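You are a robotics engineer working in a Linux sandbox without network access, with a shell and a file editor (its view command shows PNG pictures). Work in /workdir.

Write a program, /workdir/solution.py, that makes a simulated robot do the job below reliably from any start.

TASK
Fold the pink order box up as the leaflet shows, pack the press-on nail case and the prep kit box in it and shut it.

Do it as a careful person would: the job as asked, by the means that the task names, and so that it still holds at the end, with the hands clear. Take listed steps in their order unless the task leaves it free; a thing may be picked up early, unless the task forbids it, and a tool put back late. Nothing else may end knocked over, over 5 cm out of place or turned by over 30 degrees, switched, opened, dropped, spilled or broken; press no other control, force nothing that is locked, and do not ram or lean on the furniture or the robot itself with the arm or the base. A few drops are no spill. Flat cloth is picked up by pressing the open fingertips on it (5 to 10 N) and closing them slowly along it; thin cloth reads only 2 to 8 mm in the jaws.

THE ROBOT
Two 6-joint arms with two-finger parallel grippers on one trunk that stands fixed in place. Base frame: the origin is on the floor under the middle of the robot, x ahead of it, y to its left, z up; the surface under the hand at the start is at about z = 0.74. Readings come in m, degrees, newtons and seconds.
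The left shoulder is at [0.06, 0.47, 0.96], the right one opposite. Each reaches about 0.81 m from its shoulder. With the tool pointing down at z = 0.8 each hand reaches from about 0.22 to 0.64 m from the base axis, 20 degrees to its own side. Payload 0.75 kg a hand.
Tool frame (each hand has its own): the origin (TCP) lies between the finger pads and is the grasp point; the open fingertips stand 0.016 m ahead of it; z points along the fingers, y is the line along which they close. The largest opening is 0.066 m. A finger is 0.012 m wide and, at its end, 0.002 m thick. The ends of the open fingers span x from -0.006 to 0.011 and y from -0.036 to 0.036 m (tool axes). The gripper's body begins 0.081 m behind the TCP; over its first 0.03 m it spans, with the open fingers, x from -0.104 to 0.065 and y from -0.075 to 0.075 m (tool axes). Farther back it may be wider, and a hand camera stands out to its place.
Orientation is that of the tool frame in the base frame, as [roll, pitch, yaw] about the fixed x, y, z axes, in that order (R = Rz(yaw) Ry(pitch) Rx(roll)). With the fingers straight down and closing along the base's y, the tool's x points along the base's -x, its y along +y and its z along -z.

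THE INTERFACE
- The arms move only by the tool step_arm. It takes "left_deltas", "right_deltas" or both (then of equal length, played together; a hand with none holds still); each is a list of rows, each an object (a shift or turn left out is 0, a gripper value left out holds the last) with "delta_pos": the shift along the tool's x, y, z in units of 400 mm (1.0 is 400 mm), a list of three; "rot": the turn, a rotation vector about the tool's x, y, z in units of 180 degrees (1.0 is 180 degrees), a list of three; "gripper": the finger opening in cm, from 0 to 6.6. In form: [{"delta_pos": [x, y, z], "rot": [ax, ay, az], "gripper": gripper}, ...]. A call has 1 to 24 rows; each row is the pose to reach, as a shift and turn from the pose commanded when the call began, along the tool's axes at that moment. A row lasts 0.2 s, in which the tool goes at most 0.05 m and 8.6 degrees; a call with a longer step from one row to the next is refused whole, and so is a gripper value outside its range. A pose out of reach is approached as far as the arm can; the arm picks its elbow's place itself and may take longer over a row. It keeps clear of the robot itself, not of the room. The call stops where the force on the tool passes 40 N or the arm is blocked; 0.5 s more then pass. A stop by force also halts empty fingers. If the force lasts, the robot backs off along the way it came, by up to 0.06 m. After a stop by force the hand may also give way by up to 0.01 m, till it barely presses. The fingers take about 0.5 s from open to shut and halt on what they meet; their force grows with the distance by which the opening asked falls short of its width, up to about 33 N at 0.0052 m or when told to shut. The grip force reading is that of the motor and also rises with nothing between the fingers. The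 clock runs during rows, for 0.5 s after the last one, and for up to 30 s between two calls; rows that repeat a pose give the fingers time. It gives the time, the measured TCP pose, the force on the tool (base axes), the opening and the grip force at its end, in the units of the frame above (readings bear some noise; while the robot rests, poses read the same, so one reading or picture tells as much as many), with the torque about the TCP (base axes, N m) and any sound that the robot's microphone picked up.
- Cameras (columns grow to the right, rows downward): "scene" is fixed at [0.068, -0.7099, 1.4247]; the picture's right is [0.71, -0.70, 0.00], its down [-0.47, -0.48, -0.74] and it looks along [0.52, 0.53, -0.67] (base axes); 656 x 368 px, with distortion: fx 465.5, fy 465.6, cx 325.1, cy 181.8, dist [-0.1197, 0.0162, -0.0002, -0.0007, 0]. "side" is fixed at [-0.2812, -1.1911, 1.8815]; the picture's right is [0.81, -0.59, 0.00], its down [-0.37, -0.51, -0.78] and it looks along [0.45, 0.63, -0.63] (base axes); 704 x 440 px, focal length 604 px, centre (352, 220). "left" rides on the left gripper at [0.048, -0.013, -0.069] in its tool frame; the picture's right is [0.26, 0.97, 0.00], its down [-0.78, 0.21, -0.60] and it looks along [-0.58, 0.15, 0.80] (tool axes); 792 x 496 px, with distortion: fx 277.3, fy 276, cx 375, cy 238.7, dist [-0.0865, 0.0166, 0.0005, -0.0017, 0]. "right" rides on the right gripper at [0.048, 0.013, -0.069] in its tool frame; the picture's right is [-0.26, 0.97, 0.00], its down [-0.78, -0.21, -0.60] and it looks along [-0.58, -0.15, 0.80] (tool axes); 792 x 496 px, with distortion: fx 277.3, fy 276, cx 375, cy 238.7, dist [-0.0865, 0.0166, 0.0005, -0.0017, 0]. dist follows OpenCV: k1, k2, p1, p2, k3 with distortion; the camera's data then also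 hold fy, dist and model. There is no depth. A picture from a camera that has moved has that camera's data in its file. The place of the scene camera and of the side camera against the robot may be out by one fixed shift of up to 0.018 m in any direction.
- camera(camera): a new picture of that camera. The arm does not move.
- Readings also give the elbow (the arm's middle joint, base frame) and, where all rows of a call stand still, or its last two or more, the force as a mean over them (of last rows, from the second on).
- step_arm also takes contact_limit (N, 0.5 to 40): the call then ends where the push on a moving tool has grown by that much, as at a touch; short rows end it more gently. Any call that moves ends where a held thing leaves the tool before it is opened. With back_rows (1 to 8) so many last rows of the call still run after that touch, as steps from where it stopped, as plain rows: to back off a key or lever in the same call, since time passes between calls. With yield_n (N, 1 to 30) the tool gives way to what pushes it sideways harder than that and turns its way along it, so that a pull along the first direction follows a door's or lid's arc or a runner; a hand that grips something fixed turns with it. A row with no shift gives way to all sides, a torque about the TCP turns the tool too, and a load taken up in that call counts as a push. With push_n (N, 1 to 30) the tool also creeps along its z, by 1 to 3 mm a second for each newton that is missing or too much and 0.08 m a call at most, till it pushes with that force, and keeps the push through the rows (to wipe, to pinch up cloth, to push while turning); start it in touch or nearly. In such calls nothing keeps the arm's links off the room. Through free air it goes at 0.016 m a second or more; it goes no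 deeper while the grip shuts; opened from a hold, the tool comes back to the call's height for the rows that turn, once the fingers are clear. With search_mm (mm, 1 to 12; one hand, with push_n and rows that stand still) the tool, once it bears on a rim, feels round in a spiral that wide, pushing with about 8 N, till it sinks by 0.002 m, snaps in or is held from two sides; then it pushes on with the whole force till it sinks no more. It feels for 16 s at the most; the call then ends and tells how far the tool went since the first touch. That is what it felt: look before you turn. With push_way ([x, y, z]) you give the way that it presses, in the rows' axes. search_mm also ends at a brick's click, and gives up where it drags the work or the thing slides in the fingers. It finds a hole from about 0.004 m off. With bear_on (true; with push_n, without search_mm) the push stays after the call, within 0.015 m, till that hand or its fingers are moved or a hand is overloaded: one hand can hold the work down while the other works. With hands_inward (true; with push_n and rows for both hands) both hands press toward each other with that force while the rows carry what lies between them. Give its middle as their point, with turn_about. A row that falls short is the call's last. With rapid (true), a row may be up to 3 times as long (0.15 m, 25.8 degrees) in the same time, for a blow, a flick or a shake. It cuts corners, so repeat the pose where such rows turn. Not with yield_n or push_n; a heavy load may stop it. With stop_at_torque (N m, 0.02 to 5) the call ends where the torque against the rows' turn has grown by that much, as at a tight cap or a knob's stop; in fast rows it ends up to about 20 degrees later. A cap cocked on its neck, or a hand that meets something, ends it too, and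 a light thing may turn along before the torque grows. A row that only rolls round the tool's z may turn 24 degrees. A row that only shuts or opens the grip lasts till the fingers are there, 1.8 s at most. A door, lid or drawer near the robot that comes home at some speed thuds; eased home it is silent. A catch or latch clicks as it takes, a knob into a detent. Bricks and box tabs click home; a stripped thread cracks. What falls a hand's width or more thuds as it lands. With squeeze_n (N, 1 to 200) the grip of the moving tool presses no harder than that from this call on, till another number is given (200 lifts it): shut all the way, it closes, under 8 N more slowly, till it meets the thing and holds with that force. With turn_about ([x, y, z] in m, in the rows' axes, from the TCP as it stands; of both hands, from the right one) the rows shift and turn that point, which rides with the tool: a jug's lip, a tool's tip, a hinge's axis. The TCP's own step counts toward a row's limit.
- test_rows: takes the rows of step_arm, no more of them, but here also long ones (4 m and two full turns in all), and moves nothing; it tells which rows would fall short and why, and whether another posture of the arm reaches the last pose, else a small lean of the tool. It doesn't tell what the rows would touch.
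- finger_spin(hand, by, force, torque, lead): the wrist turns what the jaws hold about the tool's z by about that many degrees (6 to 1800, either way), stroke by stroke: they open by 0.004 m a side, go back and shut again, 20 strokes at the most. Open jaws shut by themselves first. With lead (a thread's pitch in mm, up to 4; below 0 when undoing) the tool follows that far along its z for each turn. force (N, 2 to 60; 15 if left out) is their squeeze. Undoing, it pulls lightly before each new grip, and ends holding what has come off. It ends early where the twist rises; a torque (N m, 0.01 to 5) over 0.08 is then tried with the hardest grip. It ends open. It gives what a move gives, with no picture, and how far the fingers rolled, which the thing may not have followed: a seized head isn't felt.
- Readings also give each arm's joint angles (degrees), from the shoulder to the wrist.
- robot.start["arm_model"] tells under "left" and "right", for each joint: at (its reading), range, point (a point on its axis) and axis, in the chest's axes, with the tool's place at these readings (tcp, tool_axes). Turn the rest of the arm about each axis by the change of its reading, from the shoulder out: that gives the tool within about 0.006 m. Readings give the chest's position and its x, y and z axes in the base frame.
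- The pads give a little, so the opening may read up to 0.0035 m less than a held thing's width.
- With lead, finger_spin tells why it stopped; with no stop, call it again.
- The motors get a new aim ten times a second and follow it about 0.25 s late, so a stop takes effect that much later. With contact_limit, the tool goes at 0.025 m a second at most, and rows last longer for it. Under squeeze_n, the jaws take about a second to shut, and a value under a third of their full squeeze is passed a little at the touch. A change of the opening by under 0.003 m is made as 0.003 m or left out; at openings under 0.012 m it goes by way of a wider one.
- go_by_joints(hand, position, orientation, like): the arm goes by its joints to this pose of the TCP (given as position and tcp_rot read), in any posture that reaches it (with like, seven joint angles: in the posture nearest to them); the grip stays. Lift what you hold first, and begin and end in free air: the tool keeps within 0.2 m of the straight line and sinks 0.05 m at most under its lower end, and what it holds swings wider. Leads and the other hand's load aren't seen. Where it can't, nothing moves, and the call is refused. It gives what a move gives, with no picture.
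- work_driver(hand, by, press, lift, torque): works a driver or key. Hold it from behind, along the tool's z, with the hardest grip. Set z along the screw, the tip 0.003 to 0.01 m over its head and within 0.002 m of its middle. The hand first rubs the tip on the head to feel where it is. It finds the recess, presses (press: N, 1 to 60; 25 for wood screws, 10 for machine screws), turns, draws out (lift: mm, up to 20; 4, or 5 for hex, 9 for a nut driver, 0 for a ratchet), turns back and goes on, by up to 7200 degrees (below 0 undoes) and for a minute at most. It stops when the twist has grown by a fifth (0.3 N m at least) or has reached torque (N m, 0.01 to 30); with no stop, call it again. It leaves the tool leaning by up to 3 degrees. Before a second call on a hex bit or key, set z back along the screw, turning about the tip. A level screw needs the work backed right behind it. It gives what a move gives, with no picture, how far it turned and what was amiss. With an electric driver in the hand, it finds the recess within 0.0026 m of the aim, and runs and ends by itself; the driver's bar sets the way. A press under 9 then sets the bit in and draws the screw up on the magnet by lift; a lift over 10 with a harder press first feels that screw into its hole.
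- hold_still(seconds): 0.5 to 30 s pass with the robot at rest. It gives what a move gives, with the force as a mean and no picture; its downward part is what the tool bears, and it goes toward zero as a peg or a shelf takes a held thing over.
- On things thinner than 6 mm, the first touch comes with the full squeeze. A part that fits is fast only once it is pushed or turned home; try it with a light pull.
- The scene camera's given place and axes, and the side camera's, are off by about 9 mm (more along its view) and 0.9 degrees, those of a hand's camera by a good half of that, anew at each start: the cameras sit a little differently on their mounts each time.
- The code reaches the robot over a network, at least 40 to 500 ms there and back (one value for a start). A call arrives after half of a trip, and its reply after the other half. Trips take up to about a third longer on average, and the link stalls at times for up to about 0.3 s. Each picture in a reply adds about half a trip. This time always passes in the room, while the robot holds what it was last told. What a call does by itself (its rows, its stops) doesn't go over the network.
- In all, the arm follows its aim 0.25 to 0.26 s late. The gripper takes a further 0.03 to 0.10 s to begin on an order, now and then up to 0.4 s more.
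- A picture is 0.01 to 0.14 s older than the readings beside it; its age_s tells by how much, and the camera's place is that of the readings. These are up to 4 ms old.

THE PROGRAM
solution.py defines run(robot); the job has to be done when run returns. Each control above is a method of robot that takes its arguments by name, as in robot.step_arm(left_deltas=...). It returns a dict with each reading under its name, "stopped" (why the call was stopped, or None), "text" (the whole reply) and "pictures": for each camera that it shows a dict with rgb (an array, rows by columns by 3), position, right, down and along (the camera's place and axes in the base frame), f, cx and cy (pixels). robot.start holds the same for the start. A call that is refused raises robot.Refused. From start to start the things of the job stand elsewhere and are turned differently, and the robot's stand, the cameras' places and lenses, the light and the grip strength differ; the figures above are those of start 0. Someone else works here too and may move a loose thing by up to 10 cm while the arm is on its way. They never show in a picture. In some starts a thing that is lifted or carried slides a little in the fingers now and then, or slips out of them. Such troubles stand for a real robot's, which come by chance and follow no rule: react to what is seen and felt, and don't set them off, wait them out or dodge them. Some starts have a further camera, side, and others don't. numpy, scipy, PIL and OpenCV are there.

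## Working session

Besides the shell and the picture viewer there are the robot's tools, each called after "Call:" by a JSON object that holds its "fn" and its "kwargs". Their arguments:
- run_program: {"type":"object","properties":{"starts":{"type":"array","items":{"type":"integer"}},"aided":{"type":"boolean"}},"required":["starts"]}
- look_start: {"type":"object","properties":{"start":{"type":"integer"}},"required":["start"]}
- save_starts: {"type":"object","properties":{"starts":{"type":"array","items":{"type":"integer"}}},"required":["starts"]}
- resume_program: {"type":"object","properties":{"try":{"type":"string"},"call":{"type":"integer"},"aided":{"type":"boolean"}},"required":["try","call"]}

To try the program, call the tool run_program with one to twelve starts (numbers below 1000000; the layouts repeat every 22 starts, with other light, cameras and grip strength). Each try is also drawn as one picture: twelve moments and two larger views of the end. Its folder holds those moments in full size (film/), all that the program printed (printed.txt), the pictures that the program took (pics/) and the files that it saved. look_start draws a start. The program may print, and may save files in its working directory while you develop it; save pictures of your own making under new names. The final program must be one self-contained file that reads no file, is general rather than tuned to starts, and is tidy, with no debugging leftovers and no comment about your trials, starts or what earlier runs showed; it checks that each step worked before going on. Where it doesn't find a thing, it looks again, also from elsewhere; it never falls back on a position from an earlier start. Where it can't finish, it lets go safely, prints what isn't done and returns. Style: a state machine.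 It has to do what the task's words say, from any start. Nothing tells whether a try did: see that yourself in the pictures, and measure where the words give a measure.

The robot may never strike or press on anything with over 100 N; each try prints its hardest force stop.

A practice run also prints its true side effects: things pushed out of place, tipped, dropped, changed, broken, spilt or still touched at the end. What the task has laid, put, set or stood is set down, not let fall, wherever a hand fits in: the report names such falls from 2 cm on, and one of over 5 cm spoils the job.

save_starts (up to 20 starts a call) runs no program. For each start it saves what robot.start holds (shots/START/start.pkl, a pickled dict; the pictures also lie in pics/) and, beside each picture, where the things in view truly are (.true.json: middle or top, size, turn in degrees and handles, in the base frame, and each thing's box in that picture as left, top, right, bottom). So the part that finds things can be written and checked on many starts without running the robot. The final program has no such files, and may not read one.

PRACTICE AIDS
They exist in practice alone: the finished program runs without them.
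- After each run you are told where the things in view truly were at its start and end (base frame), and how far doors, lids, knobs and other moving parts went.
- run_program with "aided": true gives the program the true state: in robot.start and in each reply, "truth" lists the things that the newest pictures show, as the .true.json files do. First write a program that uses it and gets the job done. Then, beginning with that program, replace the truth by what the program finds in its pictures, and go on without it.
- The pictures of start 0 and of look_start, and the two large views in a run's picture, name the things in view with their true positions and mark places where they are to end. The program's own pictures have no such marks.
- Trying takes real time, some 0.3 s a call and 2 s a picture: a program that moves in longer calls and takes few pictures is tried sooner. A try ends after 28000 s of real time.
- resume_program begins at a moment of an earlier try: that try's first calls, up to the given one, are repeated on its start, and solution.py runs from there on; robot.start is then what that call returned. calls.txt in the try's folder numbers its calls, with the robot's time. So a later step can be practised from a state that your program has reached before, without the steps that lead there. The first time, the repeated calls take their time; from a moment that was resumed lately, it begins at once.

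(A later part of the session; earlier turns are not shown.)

```bash
cd /workdir; sed -n 1,420p src/e_job.py
```

```text
# ---------------------------------------------------------------- the job

class State(Enum):
    SURVEY = "find the blank"
    CLEAR_TABLE = "slide the board aside"
    FETCH_BLANK = "slide the blank between the arms"
    SIDES = "fold the sides up"
    EARS = "fold the ears in"
    FRONT_WALL = "fold the front wall up"
    INNER_WALL = "fold the inner wall down and lock it"
    BACK_WALL = "fold the back wall up and crease the flap"
    WINGS = "fold the lid's wings in"
    PACK = "pack the nail case and the prep kit box"
    SHUT = "shut the lid"
    TIDY = "slide the board back"
    DONE = "done"


# Where the box is worked on: the lid points ahead when both hands work at its sides, and to
# the right when one works at its front and one at its back.
AHEAD, ACROSS, SHUTTING = flat_pose(318, 0, 0), flat_pose(347, -20, -90), flat_pose(315, -112, -90)
TURNING = flat_pose(352, -10, -35)
BOARD_ASIDE = 290
SEARCH_POINTS = [(370, 150), (340, 300), (440, 20), (290, 20), (470, 230), (270, 170)]
SLOTS = {CASE: (-19, 16), KIT: (31, -6)}        # place along u in the box, and the hand's tilt there
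MOST_VISITS = 12


def front_angles(wall, over):
    return {"front wall": wall, "wall top": over / 2, "inner wall": over / 2}


def back_angles(wall, lid=0, flap=0):
    return {"back wall": wall, "lid": lid, "flap": flap}


class Job:
    """The state machine. Each state checks what the last look showed, acts, looks again and names the next state."""

    def __init__(self, robot):
        self.rig = Rig(robot)
        self.calibration = Calibration(self.rig)
        self.state = State.SURVEY
        self.visits = Counter()
        self.box = Box(flat_pose(380, -100, 0))
        self.spans = {}         # hinges that were worked on since the last look, and where they may stand
        self.places = {}        # where the board and the loose things were last seen
        self.board_home = None
        self.packed = set()
        self.load = None
        self.overbend = {"side": 148, "ear": 147, "wing": 156}

    def run(self):
        try:
            while self.state is not State.DONE:
                self.step()
            print("The box is folded, packed and shut.")
        except GiveUp as reason:
            self.back_off()
            states = list(State)
            print(f"Stopped: {reason}. Not done:", "; ".join(s.value for s in states[states.index(self.state):-1]))

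    def step(self):
        self.visits[self.state] += 1
        if self.visits[self.state] > MOST_VISITS:
            raise GiveUp("too many tries")
        try:
            if self.spans:
                self.look()
            self.state = getattr(self, self.state.name.lower())()
        except Setback as reason:
            print(f"Setback while trying to {self.state.value}: {reason}")
            self.back_off()

    # ------------------------------------------------------------ moving, in the box frame

    def lean(self, hand, tilt, spin=90):
        return lean(hand, tilt, spin, -90 * round(yaw_of(self.box.place) / 90))

    def on_table(self, waypoint):
        tool, force = waypoint if isinstance(waypoint, tuple) else (waypoint, NO_FORCE)
        return self.box.place @ tool, self.box.place[:3, :3] @ force

    def move(self, hand, path, grip=None, other=None, **style):
        """Move a hand along a path and, if one is given, the other hand along its own."""
        paths = {hand: path, -hand: other} if other else {hand: path}
        self.rig.move({key: list(map(self.on_table, own)) for key, own in paths.items()},
                      {hand: grip}, **style)

    def clear_height(self):
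        return max(height_of(self.box) + 40, 75)

    def reach(self, hand, goal, grip=None):
        self.rig.travel({hand: self.box.place @ goal}, self.clear_height(), {hand: grip})

    def goal(self, hand):
        return inverse(self.box.place) @ self.rig.arms[hand].goal()

    def fingertip(self, hand, finger=0.0):
        return apply(inverse(self.box.place) @ self.rig.arms[hand].hand(), FINGERTIP + finger * Y)

    def pinch(self, hand, squeeze, widths):
        self.move(hand, [self.goal(hand)], grip=0, rest=5, squeeze=squeeze)
        if not widths[0] <= self.rig.arms[hand].opening <= widths[1]:
            raise Setback(f"the {NAME[hand]} hand holds {self.rig.arms[hand].opening:.1f} mm")

    def let_go(self, hand, opening, distance=60):
        here = self.goal(hand)
        self.move(hand, [here], grip=opening, rest=3)
        self.move(hand, [here @ shift(z=-distance)], rest=0)

    def hold_down(self, hand, u, v, tilt=20, spin=150, force=13):
        """Press the shut fingers on the card so that it stays while the other hand works."""
        touch = tip((u, v, 3.5 + 4.8 * sin(tilt)), self.lean(hand, tilt, spin))
        self.rig.press({hand: self.box.place @ touch}, force, self.clear_height())

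    def retire(self, *hands, place=None):
        """Take the hands to where they are out of the way and their cameras see the box."""
        place = self.box.place if place is None else place
        x, y, _ = place[:3, 3] + 35 * place[0, 0] * X
        height = max(170, self.clear_height() + 10) + 25 * (self.visits[self.state] > 5)
        goals = {hand: tip((x, y + 150 * hand, height), lean(hand, 45, 165)) for hand in hands}
        goals = {hand: goal for hand, goal in goals.items() if apart(goal, self.rig.arms[hand].goal())[0] > 25}
        if goals:
            self.rig.travel(goals, self.clear_height(), dict.fromkeys(goals, WIDE_OPEN))

    def back_off(self):
        """Set down what is carried, loosen both grips and draw the hands back."""
        for hand, arm in self.rig.arms.items():
            try:
                arm.forget_plan()
                if hand == LEFT and self.load:
                    self.set_down()
                if apply(arm.hand(), FINGERTIP)[2] < self.clear_height():
                    holding = arm.opening > arm.grip + 1
                    self.let_go(hand, min(arm.opening + 12, WIDE_OPEN) if holding else None)
            except Setback as reason:
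                print(f"Setback while backing off: {reason}")
        self.load = None

    # ------------------------------------------------------------ looking

    def expect(self, angles, low=None, high=None):
        """Note where hinges that are about to be worked should come to rest."""
        for name, angle in angles.items():
            before = self.box.angles[name]
            self.spans[name] = (min(before, angle) - 10 if low is None else low,
                                max(before, angle) + 15 if high is None else high)
        self.box = self.box.changed(angles)

    def look(self):
        self.retire(LEFT, RIGHT)
        seen = recognise_box([self.rig.view(hand) for hand in NAME], self.box, self.spans)
        if seen is None:
            raise Setback("the box cannot be made out")
        self.box, self.spans = seen, {}

    def spot(self, kind, distance):
        """Look at a thing from above with the left hand's camera; search for it if it is not where it was."""
        arm = self.rig.arms[LEFT]
        near, elsewhere = self.places.get(kind), iter(SEARCH_POINTS)
        for _ in range(len(SEARCH_POINTS) + 3):
            searching = near is None
            near = flat_pose(*next(elsewhere, SEARCH_POINTS[0]), 0) if searching else near
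            turn = about(Z, wrap(yaw_of(near), 90 if kind is BOARD else 180) / 2) @ lean(LEFT, 0, 0)
            eye = arm.mount[:3, 3]
            sight = eye + unit(FINGERTIP + 14 * X - eye) * (330 if searching else distance)
            self.rig.travel({LEFT: pose(turn, near[:3, 3] + kind.top * Z - turn @ sight)},
                            self.clear_height(), {LEFT: WIDE_OPEN})
            views = [self.rig.view(LEFT)]
            seen = find_thing(views, kind, near[:3, 3], 150)
            if seen is not None and not searching and apart(seen, near)[0] < 20:
                self.places[kind] = seen
                for thing in set(SLOTS) - self.packed if kind is BOARD else ():
                    self.places[thing] = find_thing(views, thing, seen[:3, 3], 160)
                return seen
            near = seen
        raise Setback(f"the {kind.name} is not to be seen")

    def sight_blank(self, viewpoints):
        """Look at the flat blank with both hands from these (u, v, z, tilt, spin), mirrored for the right hand."""
        for u, v, z, tilt, spin in viewpoints:
            goals = {hand: self.box.place @ tip((u, v * hand, z), lean(hand, tilt, spin)) for hand in NAME}
            self.rig.travel(goals, 75, dict.fromkeys(NAME, WIDE_OPEN))
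            for hand in NAME:
                self.box = self.calibration.sight(hand, self.box)

    # ------------------------------------------------------------ making room

    def survey(self):
        if self.visits[self.state] == 1:
            pictures = self.rig.robot.start["pictures"]
        else:
            pictures = {name: self.rig.robot.camera(camera=name)["pictures"][name]
                        for name in ("scene", "left", "right")}
        views = [View(picture) for picture in pictures.values()]
        self.box = locate_box(views, self.box, 260, 30)
        for kind in SLOTS:
            self.places[kind] = find_thing(views, kind, np.array(SEARCH_POINTS[0]), 220)
        self.sight_blank([(-30, 190, 170, 45, 165), (-40, 190, 150, 35, 90)])
        if min(map(self.calibration.count, NAME)) < 2:
            raise Setback("the blank is not seen by both hands")
        seen = [place[:2, 3] for place in self.places.values() if place is not None]
        self.places[BOARD] = flat_pose(*np.mean(seen, 0), 0) if seen else None
        return State.CLEAR_TABLE

    def slide(self, touches, motion):
        """Press shut fingers on a flat thing and take it through this motion in the table frame."""
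        def dragging(start):
            end = motion @ start
            force = 3 * unit((end - start)[:3, 3]) - 9 * Z
            return [(start, force), (end, force), pressing(end, 9)]

        touches = self.rig.press(touches, 9, self.clear_height())
        self.rig.move({hand: dragging(start) for hand, start in touches.items()}, pace=12)

    def slide_board(self, goal):
        """Slide the board by the spot that is farthest from its rim and from what lies on it."""
        board = self.places[BOARD]
        things = {kind: self.places[kind] for kind in set(SLOTS) - self.packed if self.places[kind] is not None}
        spots = np.array([(x, y, 7) for x in range(-68, 69, 4) for y in range(-68, 69, 4)], float)
        room = 82 - np.abs(spots[:, :2]).max(1)
        spots = apply(board, spots)
        for kind, place in things.items():
            beyond = np.abs(apply(inverse(place), spots)[:, :2]) - np.array([kind.width, kind.length]) / 2
            room = np.minimum(room, np.linalg.norm(np.maximum(beyond, 0), axis=1) - 8)
        motion = shift(*(goal - board[:2, 3]))
        leading = (spots - board[:3, 3]) @ unit(motion[:3, 3])
        self.slide({LEFT: tip(spots[np.argmax(np.minimum(room, 40) + 0.03 * leading)], lean(LEFT, 0, 0))}, motion)
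        self.places.update({kind: motion @ place for kind, place in {**things, BOARD: board}.items()})

    def clear_table(self):
        board = self.spot(BOARD, 320)
        if self.board_home is None:
            self.box = self.calibration.sight(LEFT, self.box)
            board = self.spot(BOARD, 320)
            self.board_home = board[:2, 3]
        if board[1, 3] > BOARD_ASIDE - 20:
            return State.FETCH_BLANK
        self.slide_board((board[0, 3], BOARD_ASIDE + 5))
        return State.CLEAR_TABLE

    def fetch_blank(self):
        """The right hand drags the blank near; it takes both hands to turn it straight."""
        place = self.box.place
        x, y, yaw = *(place - AHEAD)[:2, 3], yaw_of(place)
        if abs(x) > 8 or abs(y) > 20 or abs(yaw) > 4:
            if np.hypot(x, y) > 100:
                touches = {RIGHT: tip(apply(place, (33, 0, 5)), lean(RIGHT, 15, 150))}
            else:
                touches = {hand: place @ tip((20, 72 * hand, 5), lean(hand, 18, 150)) for hand in NAME}
            self.slide(touches, between(place, AHEAD, 1.1) @ inverse(place))      # the fingers creep by a tenth
            self.box = self.box.changed(place=AHEAD)
            self.calibration.lay += 1
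            self.sight_blank([(35, 150, 170, 45, 165)])
            return State.FETCH_BLANK
        self.sight_blank([(20, 95, 150, 10, 90), (-20, 80, 55, 40, 90), (0, 125, 55, 30, 10), (60, 140, 32, 40, 90)])
        return State.SIDES

    # ------------------------------------------------------------ folding

    def bite(self, hand, edge, inward, push):
        """Slide the trailing fingertip along the table against a cut edge; return where it bears."""
        def at(depth, z):
            return tip(edge + depth * inward + z * Z, self.lean(hand, 10), 15 * hand)

        self.reach(hand, at(-12, 16), grip=30)
        self.move(hand, [at(-9, 8), at(-8, -2)], pace=4)
        floor = max(self.fingertip(hand, 15 * hand)[2], 1)
        self.move(hand, [at(1.5, floor - 1.5), (at(1.5, floor - 1), push * inward)], pace=4)
        depth = (self.fingertip(hand, 15 * hand) - edge) @ inward
        if depth > 3 + push / 2:
            raise Setback("the fingertip missed the card's edge")
        return edge + depth * inward + floor * Z

    def lift_edge(self, hand, name, edge, angles_at, end, push):
        """Lift a flat panel's edge by the friction of a fingertip, until its crease keeps it off the table."""
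        inward = -unit([*edge, 0])
        bearing = self.bite(hand, np.array([*edge, 0]), inward, max(push, 8))

        def at(angle, push):
            angles = angles_at(angle)
            point = bearing + card_point(angles, name, *edge) - card_point({}, name, *edge)
            slope = sum(angles.values()) - (min(22, 2 * angle + 8) if len(angles) > 1 else 0)
            return tip(point, self.lean(hand, 10), 15 * hand), push * (inward * cos(slope) - Z * sin(slope))

        self.move(hand, [at(angle, push) for angle in np.linspace(0, end, 9)], pace=3)
        self.move(hand, [at(end, 0), shift(*-18 * inward) @ at(end, 0)[0]], pace=6, rest=0)
        return bearing[2]

    def arc(self, hand, hinge, radius, angle, opening, tilt=45):
        """The trailing fingertip on a circle about a hinge that runs along u at the table's level."""
        point = (hinge[0], hand * (hinge[1] + radius * cos(angle)), 1.8 + radius * sin(angle))
        return tip(point, self.lean(hand, tilt), hand * opening / 2)

    def bend_over(self, hand, hinge, radius, opening, end, dwell):
        """Push a raised panel far past upright, so that it stands upright once it has sprung back."""
        def at(angle, radius=radius):
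            return self.arc(hand, hinge, radius, angle, opening, np.interp(angle, (60, 150), (36, 45)))

        self.move(hand, [at(angle) for angle in np.linspace(65, end, 9)])
        self.rig.wait(dwell)
        self.move(hand, [at(angle) for angle in np.linspace(end, 62, 7)] + [at(52, 95)], rest=0)

    def learn_overbend(self, kind, name, wanted):
        """From where a crease has come to rest, correct how far such creases are to be bent."""
        if self.box.angles[name] > wanted - 25:
            self.overbend[kind] = np.clip(self.overbend[kind] + (wanted - self.box.angles[name]) / 0.6, 130, 164)

    def sides(self):
        hand = next((hand for hand in (RIGHT, LEFT) if self.box.angles[NAME[hand] + " side"] < 86), None)
        if hand is None:
            self.turn_by_side()
            return State.EARS
        name, hinge = NAME[hand] + " side", (0, 85.5)
        angle = self.box.angles[name]
        self.retire(hand)
        self.hold_down(-hand, 0, -14 * hand, tilt=18, force=15)
        self.expect({name: 88}, low=-2)
        self.expect({NAME[hand] + ear: -22 for ear in (" front ear", " back ear")})
        if angle > 45:
            self.reach(hand, self.arc(hand, hinge, 46.5, angle - 25, 30, 36), grip=30)
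        else:
            floor = 1.8
            if angle < 9:
                floor = self.lift_edge(hand, name, (0, 144 * hand), lambda angle: {name: angle}, 32, 15)
            else:
                self.reach(hand, self.arc(hand, hinge, 75, 15, 30, 28), grip=30)
            under = [(70, 12, 28), (66, 1, 32), (58, 1, 32), (51, 2, 32)] + [(47, a, 32) for a in (12, 25, 37, 50)]
            self.move(hand, [shift(z=floor - 1.8) @ self.arc(hand, hinge, radius, a, 30, tilt)
                             for radius, a, tilt in under], pace=6, rest=0)
        self.bend_over(hand, hinge, 46.5, 30, self.overbend["side"], 20)
        self.look()
        self.learn_overbend("side", name, 88.5)
        return State.SIDES

    def carry(self, hand, places):
        """Slide the pinched box through these places."""
        grip = self.goal(hand)
        path = [between(first, last, part) @ shift(z=3) @ grip
                for first, last in zip([self.box.place] + places, places) for part in np.linspace(0, 1, 13)[1:]]
        self.spans.setdefault("lid", (self.box.angles["lid"],) * 2)
        try:
            self.rig.move({hand: path + [places[-1] @ grip]}, carrying=True)
        finally:
            carried = self.rig.arms[hand].goal() @ inverse(grip)
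            self.box = self.box.changed(place=flat_pose(*carried[:2, 3], yaw_of(carried)))

    def turn_by_side(self):
        """Turn the box so that its front lies at the left hand; the way keeps its ears off the robot's stand."""
        while apart(self.box.place, ACROSS)[1] > 12:
            upward = panel_frames(self.box.angles)["right side"][:3, :3] @ -Y
            grip = tip(self.box.point("right side", 0, -120.5), tool_axes(-upward, -X))
            self.retire(LEFT)
            self.reach(RIGHT, grip, grip=25)
            self.pinch(RIGHT, 15, (0.8, 6))
            self.carry(RIGHT, [TURNING, ACROSS] if yaw_of(self.box.place) > -30 else [ACROSS])
            self.let_go(RIGHT, 25)
            self.look()

    def ears(self):
        ears = [(hand, side, NAME[side] + (" front ear" if hand == LEFT else " back ear"))
                for hand in (LEFT, RIGHT) for side in NAME]
        ears = [ear for ear in ears if self.box.angles[ear[2]] < 68]
        if not ears:
            return State.FRONT_WALL
        hand = ears[0][0]
        self.retire(hand)
        self.hold_down(-hand, 155 * hand, 0)
        for _, side, name in [ear for ear in ears if ear[0] == hand]:
            self.fold_ear(hand, side, name)
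        self.look()
        self.learn_overbend("ear", ears[0][2], 83)
        return State.EARS

    def fold_ear(self, hand, side, name):
        """Pinch an ear from above and swing it in; the hand stands so that its wrist has room for the swing."""
        def at(angle):
            frame = panel_frames({**self.box.angles, name: angle})[name]
            turn = panel_frames({**self.box.angles, name: max(angle, 0)})[name][:3, :3]
            outward, upward = turn @ X * -hand, turn @ Y * side
            return tip(apply(frame, (-107.3 * hand, 118.5 * side, HALF_CARD)),
                       tool_axes(outward * sin(8) - upward * cos(8), outward * side))

        start, end = self.box.angles[name], self.overbend["ear"]
        self.reach(hand, at(start), grip=30)
        self.expect({name: 83}, low=-35)
        self.pinch(hand, 12, (0.8, 7))
        self.move(hand, [at(angle) for angle in np.linspace(start, end, 16)[1:]])
        self.rig.wait(5)
        self.move(hand, [at(angle) for angle in np.linspace(end, 85, 6)], rest=0)
        self.let_go(hand, 25)

    def at_front(self, u, z, tilt=0, opening=0):
        """The left hand's outer fingertip, or with no opening the middle of its jaws, before the front wall."""
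        return tip((u, 0, z), self.lean(LEFT, tilt), opening / 2)

    def front_wall(self):
        """Bend the front wall up and its top and inner wall over, far enough for the jaws to take all three."""
        def under(wall, over, tilt):
            u, _, z = card_point(front_angles(wall, over), "inner wall", -172.3, 0, -HALF_CARD)
            return self.at_front(u, z, tilt, 30)

        angles = self.box.angles
        if angles["front wall"] > 28 and angles["wall top"] + angles["inner wall"] > 25:
            return State.INNER_WALL
        u, _, z = self.box.point("inner wall", -186, 0)
        self.retire(LEFT)
        self.hold_down(RIGHT, 33, 0, tilt=15, spin=135, force=14)
        self.expect(front_angles(40, 42), low=-2)
        floor = 1.8
        if z < 10:
            floor = self.lift_edge(LEFT, "inner wall", (-186, 0), lambda a: front_angles(a, min(1.6 * a, 20)), 27, 6)
        else:
            self.reach(LEFT, self.at_front(-200, 30, 25, 30), grip=30)
        entry = [(-200, 30, 25), (-197, floor + 1, 32), (-186, floor + 1, 32), (-179, floor + 2, 32)]
        self.move(LEFT, [self.at_front(*place, 30) for place in entry]
                  + [under(8, 5, 32), under(15, 8, 32), under(30, 12, 32)], pace=6, rest=0)
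```

```bash
cd /workdir; sed -n 420,660p src/e_job.py; cat src/z_dev.py
```

```text
                  + [under(8, 5, 32), under(15, 8, 32), under(30, 12, 32)], pace=6, rest=0)
        self.move(LEFT, [under(45, 14, 35), under(60, 16, 38), under(75, 19, 42)]
                  + [under(90, over, 45) for over in (22, 35, 50, 65, 80, 92, 100)], pace=12)
        self.rig.wait(3)
        self.move(LEFT, [under(*angles, 45) for angles in ((90, 80), (80, 60), (60, 50), (45, 45), (35, 35))]
                  + [self.at_front(-150, 80, 45, 30)], rest=0)
        self.look()
        return State.FRONT_WALL

    def inner_wall(self):
        """Gather the front wall between the jaws, shut them on it and press its tabs into the floor."""
        angles = self.box.angles
        if angles["front wall"] > 82 and angles["wall top"] + angles["inner wall"] > 168:
            return State.BACK_WALL
        self.retire(LEFT)
        self.hold_down(RIGHT, 105, 0, force=14)
        self.reach(LEFT, self.at_front(-175, 27, 55, 66), grip=66)
        self.expect(front_angles(90, 180), low=5, high=105)
        self.expect({NAME[side] + " front ear": 90 for side in NAME})
        gathering = [(66, (-110, 30, 55), (-85, 36, 55), (-70, 38, 55)), (60, (-70, 38, 40)), (53, (-70, 38, 25)),
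                     (47, (-70, 38, 12), (-70, 34, 0)), (40, (-70, 20, 0), (-70, 6, 0)),
                     (28, (-69.5, 6, 0)), (20, (-69, 6, 0)), (9, (-68, 6, 0))]
        for opening, *places in gathering:
            self.move(LEFT, [self.at_front(*place, opening) for place in places],
                      grip=opening * (opening > 12), pace=8, rest=2, squeeze=FULL_SQUEEZE)
        self.rig.wait(2)
        self.move(LEFT, [self.goal(LEFT), self.at_front(-63.3, 20)], grip=25, pace=8, rest=2)
        self.pinch(LEFT, FULL_SQUEEZE, (5, 13))
        self.move(LEFT, [pressing(self.at_front(-63.3, 19), 15), pressing(self.at_front(-63.3, 13), 20)], pace=2)
        self.move(LEFT, [self.at_front(-63.3, 19)])
        self.let_go(LEFT, 30)
        self.look()
        return State.INNER_WALL

    def grip_front(self, z):
        self.reach(LEFT, self.at_front(-63.3, z), grip=35)
        self.pinch(LEFT, FULL_SQUEEZE, (5, 13))
        return self.goal(LEFT)

    def turn_by_front(self, place):
        if apart(self.box.place, place)[0] > 30 or apart(self.box.place, place)[1] > 10:
            self.retire(RIGHT, place=min(place, self.box.place, key=lambda frame: frame[1, 3]))
            self.grip_front(28)
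            self.carry(LEFT, [place])
            self.let_go(LEFT, 30)
            self.look()
            return True
        return False

    def back_wall(self):
        """Take the flap between the fingers, and by it raise the back wall and then bend the flap."""
        def at(wall, lid, flap, depth=24):
            point = card_point(back_angles(wall, lid, flap), "flap", 294.5 - depth, 0)
            return tip(point, self.lean(RIGHT, min(90 - wall - lid - flap, 65)))

        wall, lid, flap = map(self.box.angles.get, back_angles(0))
        if flap > 42 and self.box.point("lid", 200, 0)[2] > 14:
            return State.WINGS
        if self.turn_by_front(ACROSS):
            return State.BACK_WALL
        lift = 50 * (self.box.point("flap", 270, 0)[2] < 45)     # with the box lifted, a finger fits under the flap
        grip = self.grip_front(22)
        self.move(LEFT, [shift(z=lift) @ grip], carrying=True)
        self.reach(RIGHT, shift(z=0.9 * lift) @ at(wall, lid, flap, -30), grip=60)
        self.move(RIGHT, [shift(z=0.9 * lift) @ at(wall, lid, flap)])
        if lift:
            wall, lid, flap = max(wall, 14), 0, max(flap, 11)
            self.move(RIGHT, [shift(z=15) @ self.goal(RIGHT), at(wall, lid, flap)], other=[grip])
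        self.move(LEFT, [pressing(grip, 8)], rest=0)
        self.expect(back_angles(15, 0, 55), low=-5, high=75)
        self.pinch(RIGHT, 12, (0.8, 7))
        self.move(RIGHT, [at(angle, 3, flap * (angle < 20)) for angle in np.linspace(wall, 98, 14)[1:]])
        self.rig.wait(2)
        self.move(RIGHT, [at(angle, 3, 0) for angle in np.linspace(98, 22, 10)]
                  + [at(max(2, 22 - angle / 2.5), 0, angle) for angle in np.linspace(0, 100, 13)[1:]])
        self.rig.wait(1)
        self.move(RIGHT, [at(wall, 0, flap) for wall, flap in np.linspace((2, 100), (16, 56), 6)], rest=0)
        self.let_go(RIGHT, 50, 50)
        self.let_go(LEFT, 30)
        self.look()
        return State.BACK_WALL

    def wings(self):
        """Put a finger under a wing while the lid stands off the table, hold the lid down and bend the wing over."""
        def on_lid(wall, above=0):
            point = card_point(back_angles(wall), "lid", 170, -20 * hand, 4 + above)
            return tip(point, about(Z, -20 * hand) @ self.lean(-hand, 25, 150))

        if self.turn_by_front(AHEAD):
            return State.WINGS
        hand = next((hand for hand in NAME if self.box.angles[NAME[hand] + " wing"] < 89), None)
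        if hand is None:
            return State.PACK
        name, hinge = NAME[hand] + " wing", (200, 81.5)
        angle, height = self.box.angles[name], self.box.point("lid", 200, 0)[2]
        wall = np.degrees(np.arcsin(height / 135))
        beside = self.arc(hand, hinge, 40, 18, 60)
        entry = shift(z=np.clip(height - 32, -8, 40)) @ beside
        self.retire(hand)
        self.reach(-hand, on_lid(wall, 15), grip=0)
        flatten = [on_lid(angle) for angle in np.linspace(wall, 0, 5)] + [pressing(on_lid(0), 13)]
        self.expect({name: 92}, low=-5)
        if angle < 40:
            self.reach(hand, shift(y=50 * hand) @ entry, grip=60)
            self.move(hand, [entry])
            self.move(-hand, flatten, other=[beside], pace=8)
            self.move(hand, [self.arc(hand, hinge, 39, 30, 60), self.arc(hand, hinge, 38, 45, 60)], pace=6, rest=0)
            self.move(hand, [self.arc(hand, hinge, 38, 55, 34)], grip=34, rest=0)
        else:
            self.move(-hand, flatten, pace=8)
            self.reach(hand, self.arc(hand, hinge, 38, angle - 30, 34, 36), grip=34)
        self.bend_over(hand, hinge, 38, 34, self.overbend["wing"], 15)
        self.move(hand, [self.arc(hand, hinge, 170, 62, 34)], rest=0)
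        self.move(-hand, [on_lid(angle) for angle in np.linspace(0, wall + 3, 5)], pace=12, rest=0)
        self.look()
        self.learn_overbend("wing", name, 93)
        return State.WINGS

    # ------------------------------------------------------------ packing

    def pack(self):
        kind = next((kind for kind in SLOTS if kind not in self.packed), None)
        if kind is None:
            return State.SHUT
        self.retire(RIGHT)
        place = self.spot(kind, 200)
        u, v, _ = apply(inverse(self.box.place), place[:3, 3])
        inside = abs(u) < 60 and abs(v) < 80
        if inside and abs(u - SLOTS[kind][0]) < 10 + 3 * self.visits[self.state]:
            self.packed.add(kind)
            return State.PACK
        on_board = np.abs(place - self.places[BOARD])[:2, 3].max() < 85
        self.pick(kind, place, 6 if on_board else 2.5 * inside, -0.8 * u * inside)
        self.put_in(kind)
        return State.PACK

    def pick(self, kind, place, ground, tilt):
        turn = about(Z, wrap(yaw_of(place) + 45, 180) - 45) @ about(Y, tilt) @ lean(LEFT, 0, 0)
        grasp = tip(place[:3, 3] + Z * (ground + 5 + kind.width / 2 * sin(abs(tilt))), turn)
        self.rig.travel({LEFT: grasp @ shift(z=-35)}, self.clear_height(), {LEFT: min(kind.width + 18, WIDE_OPEN)})
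        self.rig.move({LEFT: [grasp]}, pace=12, rest=2)
        if (self.rig.arms[LEFT].hand() - grasp)[2, 3] > 6:
            raise Setback(f"a finger stands on the {kind.name}")
        self.pinch(LEFT, 7, (kind.width - 5, kind.width + 4))
        self.load = kind

    def put_in(self, kind):
        u, tilt = SLOTS[kind]
        rest = tip((u, 0, 8.5 + kind.width / 2 * sin(abs(tilt))), about(Y, tilt) @ lean(LEFT, 0, 0))
        above = shift(tilt, 0, 72) @ rest
        here = self.goal(LEFT)
        self.places[kind] = self.box.place @ shift(u)
        self.move(LEFT, [shift(z=(above - here)[2, 3]) @ here, above], rest=0, carrying=True)
        self.move(LEFT, [between(rest, above, 0.4), rest], pace=12, carrying=True)
        self.move(LEFT, [rest], grip=kind.width + 5, rest=3)
        self.load = None
        self.move(LEFT, [between(rest, above, 0.45), shift(z=15) @ above], pace=15, rest=0)

    def set_down(self):
        """Lower what the left hand carries until it rests on something."""
        arm = self.rig.arms[LEFT]
        while arm.opening > 30 and apply(arm.goal(), FINGERTIP)[2] > 9 and (arm.hand() - arm.goal())[2, 3] < 5:
            self.rig.move({LEFT: [shift(z=-5) @ arm.goal()]})

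    # ------------------------------------------------------------ shutting

    def shut(self):
        angles = self.box.angles
        if angles["back wall"] + angles["lid"] > 170:
            return State.TIDY
        if self.turn_by_front(SHUTTING):
            return State.SHUT
        self.raise_lid()
        self.tuck_flap()
        self.look()
        return State.SHUT

    def straddle(self, lid, gap=1.0):
        """The right hand's leading fingertip on the lid, and its trailing one behind the back wall."""
        point = card_point(back_angles(89.5, lid), "lid", 178.7, 0, -HALF_CARD)
        tilt = min(62, np.degrees(np.arccos((68 + gap - point[0]) / 63.1)))
        return tip(point, self.lean(RIGHT, tilt), 31.6)

    def raise_lid(self):
        """Raise the back wall, and bend the lid most of the way over while the left hand stops the box."""
        def behind(wall, u, tilt=58, off=4.0, finger=0.0):
            return tip(card_point(back_angles(wall), "lid", u, 0, -off), self.lean(RIGHT, tilt), finger)

        wall = self.box.angles["back wall"] + self.box.angles["lid"] / 2
        grip = self.grip_front(30)
        self.move(LEFT, [pressing(grip, 8)], rest=0)
        self.reach(RIGHT, behind(max(wall - 3, 9), 280, 55), grip=0)
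        self.expect(back_angles(88, 89, 88), low=0, high=100)
        self.move(RIGHT, [behind(max(wall - 3, 9), 246, 55)]
                  + [behind(angle, np.interp(angle, (wall, 45), (236, 227))) for angle in np.linspace(wall, 95, 12)])
        self.rig.wait(2)
        self.move(RIGHT, [behind(89.5, u, 62, HALF_CARD, -1) for u in (224, 178.7)], pace=10)
        for opening in (20, 42, 64):
            self.move(RIGHT, [behind(89.5, 178.7, 62, HALF_CARD, opening / 2 - 0.4)], grip=opening)
        self.move(RIGHT, [self.straddle(lid) for lid in (4, 9, 14, 19)], pace=6)
        self.move(LEFT, [self.at_front(-68, 30, 0, 24)], grip=24, rest=2)
        self.move(LEFT, [self.at_front(-68, z, tilt, 24) for z, tilt in ((36, 15), (46, 40), (49, 62))])
        self.move(RIGHT, [self.straddle(lid) for lid in np.linspace(25, 58, 6)], pace=8)

    def tuck_flap(self):
        """Push the flap in behind the front wall as the lid comes down, and press the lid home."""
        def on_flap(lid, flap, off=0):
            return tip(card_point(back_angles(89.5, lid, flap), "flap", 275.9, 0, -3 - off), self.lean(LEFT, 55))

        self.move(LEFT, [self.at_front(-105, 55, 60, 24), self.at_front(-125, 75, 55)], rest=0)
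        self.move(LEFT, [self.at_front(-112, 110, 55), on_flap(57, 52, 14), on_flap(57, 52, 2)], grip=0)
        for lid, flap in ((58, 68), (59, 80), (60, 92), (62, 102), (65, 106), (72, 104)):
            self.move(RIGHT, [self.straddle(lid)], other=[on_flap(lid, flap)], pace=6)
        self.move(RIGHT, [self.straddle(73)], other=[on_flap(73, 90, 6)], pace=6)
        self.move(LEFT, [self.at_front(-90, 85, 55), self.at_front(-190, 110, 35)], rest=0)
        home = self.straddle(90, 3)
        self.move(RIGHT, [self.straddle(lid, 3) for lid in (80, 86)] + [home, pressing(home, 10)], pace=4)
        self.rig.wait(3)
        self.move(RIGHT, [home, shift(4, 0, 10) @ home, shift(30, 0, 70) @ home], pace=15, rest=0)

    def tidy(self):
        """Slide the board back to where it lay, or as near to that as the box allows."""
        self.retire(RIGHT)
        goal = np.maximum(self.board_home, (0, self.box.place[1, 3] + 67 + 97))
        board = self.spot(BOARD, 320)
        if np.linalg.norm(board[:2, 3] - goal) < 15:
            self.look()
            return State.DONE if self.box.angles["back wall"] + self.box.angles["lid"] > 170 else State.SHUT
        self.slide_board(goal)
        return State.TIDY


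def run(robot):
    Job(robot).run()


# ================================================================ DEV HARNESS
import pickle, io, time, traceback, builtins, os
CFG = dict(resume=None, stop=None, truth=1, maxset=4, state=None, hook=None)
#CFG#
np.set_printoptions(precision=1, suppress=True, linewidth=200)
_TN = {'lid flap': 'flap', 'left lid wing': 'left wing', 'right lid wing': 'right wing'}
class D: n = 0; t = 0; truth = {}; pics = {}; sets = 0; gauge = None; job = None; f = None; calls = []; fresh = set(); rel = {}
def log(*a):
    if D.f is None: D.f = open('log.txt', 'a')
    D.f.write(f'[{D.n} {D.t:.0f}] ' + ' '.join(str(x) for x in a) + '\n'); D.f.flush()
def print(*a): log('PRINT', *a); builtins.print(*[str(x)[:160] for x in a])
def _sh(n): return ''.join(w[0] for w in n.split()) if n != 'lid' else 'lid'
def true_box():
    b = Box(np.eye(4)); b.z = 0; b.tilt = 0
    for n, t in D.truth.items():
        if n == 'pink order box': b.place = flat_pose(t['centre'][0] * 1000, t['centre'][1] * 1000, t['yaw'] + 90); b.tilt = t.get('tilt')
        elif 'now' in t and _TN.get(n[15:], n[15:]) in HINGES: b.angles[_TN.get(n[15:], n[15:])] = t['now']
    return b
def _p(M): return f'({M[0,3]:.1f} {M[1,3]:.1f} {yaw_of(M):.1f})'
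def _ang(b): return ' '.join(f'{_sh(k)}={v:.0f}' for k, v in b.angles.items() if abs(v) > 1.5)
class Proxy:
    Refused = Exception
    def __init__(s, r): s.r = r; s.start = r.start; s.Refused = r.Refused; s.note(r.start)
    def note(s, rep):
        D.t = rep.get('time_s', D.t)
        tr = rep.get('truth') or []
        if isinstance(tr, dict): tr = tr.get('things', [])
        D.fresh = {t['name'] for t in tr}
        for t in tr:
            o = D.truth.get(t['name'])
            if o and t['name'] in ('press-on nail case', 'prep kit box') and 'order board' in D.truth:
                b = [x for x in tr if x['name'] == 'order board']; rel = np.subtract(t['centre'], (b[0] if b else D.truth['order board'])['centre']) * 1000; old = D.rel.get(t['name'])
                if b and old is not None and np.abs(rel - old).max() > 8 and D.job.state.value[:4] != 'pack' and not D.job.packed: log('MOVED', t['name'], old, '->', rel)
                if b: D.rel[t['name']] = rel
            D.truth[t['name']] = t
    def __getattr__(s, name):
        def f(**k):
            rep = getattr(s.r, name)(**k); D.n += 1; s.note(rep)
            if name == 'camera': D.pics[k['camera']] = rep['pictures'][k['camera']]
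            odd = {a: b for a, b in rep.items() if 'reach' in a or (a in ('stopped', 'heard') and b)}
            fs = [x.name + str(x.lineno) for x in traceback.extract_stack()[:-1] if x.filename == __file__ and not x.name.startswith('_') and x.name not in ('run', 'step', 'move', 'send')]
            if odd: log('ODD', '/'.join(fs), str(odd)[:200])
            if name != 'camera' and D.job is not None:
                tb = true_box()
                D.calls.append(dict(n=D.n, t=D.t, where=fs, box=(tb.place, tb.angles), est=D.job.box.place, rep={a: b for a, b in rep.items() if a not in ('text', 'truth', 'pictures')},
                                    goal={h: a.goal() for h, a in D.job.rig.arms.items()}))
            return rep
        return f
_take = Rig.take_in
def _take_in(rig, rep):
    _take(rig, rep)
    if D.calls: D.calls[-1]['hand'] = {h: a.hand() for h, a in rig.arms.items()}
Rig.take_in = _take_in
class _P(pickle.Pickler):
    def persistent_id(s, o):
        if isinstance(o, Proxy): return ('robot', 0)
        if isinstance(o, Kind): return ('kind', o.name)
        if isinstance(o, State): return ('state', o.name)
        if isinstance(o, type) and o.__module__ == Job.__module__: return ('cls', o.__name__)
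class _U(pickle.Unpickler):
    def persistent_load(s, p):
        return {'robot': lambda n: D.robot, 'kind': lambda n: {k.name: k for k in (CASE, KIT, BOARD)}[n], 'state': lambda n: State[n], 'cls': lambda n: globals()[n]}[p[0]](p[1])
def _dump(name, o):
    with open(name, 'wb') as f: _P(f).dump(o)
def _pack(views, names):
    return [dict(pic={k: (cv2.imencode('.png', v)[1] if k == 'rgb' else v) for k, v in D.pics[n].items()}, camera=v.camera, slack=v.slack) for v, n in zip(views, names)]
_view = Rig.view
def _rview(rig, hand, *a, **k):
    v = _view(rig, hand, *a, **k); v.name = NAME[hand]; v.pic = D.pics[v.name]; return v
Rig.view = _rview
def _pk(views):
    return [dict(pic={k: (cv2.imencode('.png', x)[1] if k == 'rgb' else x) for k, x in v.pic.items()}, camera=v.camera, slack=v.slack) for v in views if hasattr(v, 'pic')]
_rec = recognise_box
def recognise_box(views, box, spans, *a, **k):
    t0 = time.process_time(); seen = _rec(views, box, spans, *a, **k); tb = true_box(); dt = time.process_time() - t0
    _dump(f'look_{D.n:04d}.pkl', dict(views=_pk(views), place=box.place, angles=box.angles, spans=spans, true=(tb.place, tb.angles) if D.truth else None, gauge=D.gauge, state=D.job.state.name))
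    if not D.truth:
        log('LOOK', None if seen is None else _p(seen.place) + ' ' + _ang(seen), f'{dt:.1f}s'); return seen
    g = (D.gauge if D.gauge is not None else np.eye(4)) @ tb.place
    if seen is None: log('LOOK none; true', _p(g), _ang(tb))
    else: log('LOOK true', _p(g), _ang(tb), '| err', _p(inverse(g) @ seen.place), ' '.join(f'{_sh(k)}{seen.angles[k]-v:+.0f}' for k, v in tb.angles.items() if abs(seen.angles[k] - v) > 2.5), f'sup {support(views, seen):.0f} {dt:.1f}s', 'TILT' * (tb.tilt > 2))
    if CFG['truth']:
        ok = seen is not None and apart(seen.place, g)[0] < 6 and apart(seen.place, g)[1] < 3
        seen = box.changed(tb.angles, seen.place if ok else g)
    return seen
_find = find_thing
_KN = {'nail case': 'press-on nail case', 'prep kit box': 'prep kit box', 'board': 'order board'}
def find_thing(views, kind, near, reach, *a, **k):
    seen = _find(views, kind, near, reach, *a, **k); t = D.truth.get(_KN[kind.name])
    g = None if t is None else (D.gauge if D.gauge is not None else np.eye(4)) @ flat_pose(t['centre'][0] * 1000, t['centre'][1] * 1000, t['yaw'] + 90)
    if _pk(views): _dump(f'thing_{D.n:04d}.pkl', dict(views=_pk(views), kind=kind.name, near=near, reach=reach, true=g, fresh=_KN[kind.name] in D.fresh))
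    log('FIND', kind.name, None if seen is None else _p(seen), 'true', None if g is None else _p(g))
    if CFG['truth'] and g is not None and _KN[kind.name] in D.fresh and (seen is None or apart(seen, g)[0] > 12): log('  override'); return g
    return seen
_sight = Calibration.sight
def _csight(c, hand, blank):
    n = len(c.sightings); t0 = time.process_time(); b = _sight(c, hand, blank); tb = true_box(); a = c.rig.arms[hand]
    if D.truth and len(c.sightings) > n: D.gauge = b.place @ inverse(tb.place)
    log('SIGHT', NAME[hand], 'ok' if len(c.sightings) > n else 'FAIL', 'lay', c.lay, _p(b.place), 'true', _p(tb.place), 'mount', a.mount[:3, 3], f'{time.process_time()-t0:.1f}s')
    return b
Calibration.sight = _csight
_step = Job.step
class _Stop(Exception): pass
def _jstep(job):
    _dump(f'ck_{D.n:04d}_{job.state.name}.pkl', (job, D.gauge, D.truth))
    log('STEP', job.state.name, job.visits[job.state] + 1, f'real {time.time()-D.t0:.0f}')
    if job.state.name == CFG['stop']: raise _Stop
    _step(job)
Job.step = _jstep
_off = Job.back_off
def _back_off(job):
    D.sets += 1; tb = true_box(); log('SETBACK at', traceback.format_exc(limit=-3).replace('\n', ' ').split('in ', 1)[-1][:0], 'true', _p(tb.place), _ang(tb))
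    if D.sets > CFG['maxset']: raise _Stop
    _off(job)
Job.back_off = _back_off
def run(robot):
    D.t0 = time.time(); D.robot = Proxy(robot)
    try:
        if CFG['resume']:
            job, D.gauge, truth = _U(open(CFG['resume'], 'rb')).load(); D.truth = {**truth, **D.truth} if D.truth else {}; D.n = int(os.path.basename(CFG['resume'])[3:7])
            if CFG['state']: job.state = State[CFG['state']]
        else: job = Job(D.robot)
        D.job = job
        if CFG['hook']: exec(CFG['hook'], globals(), dict(job=job))
        job.run()
    except _Stop: log('STOP')
    except Exception: log(traceback.format_exc()); builtins.print(traceback.format_exc(limit=-2)[-400:])
    finally:
        tb = true_box(); log('END', _p(tb.place), _ang(tb), f'real {time.time()-D.t0:.0f}'); _dump('calls.pkl', D.calls)
```

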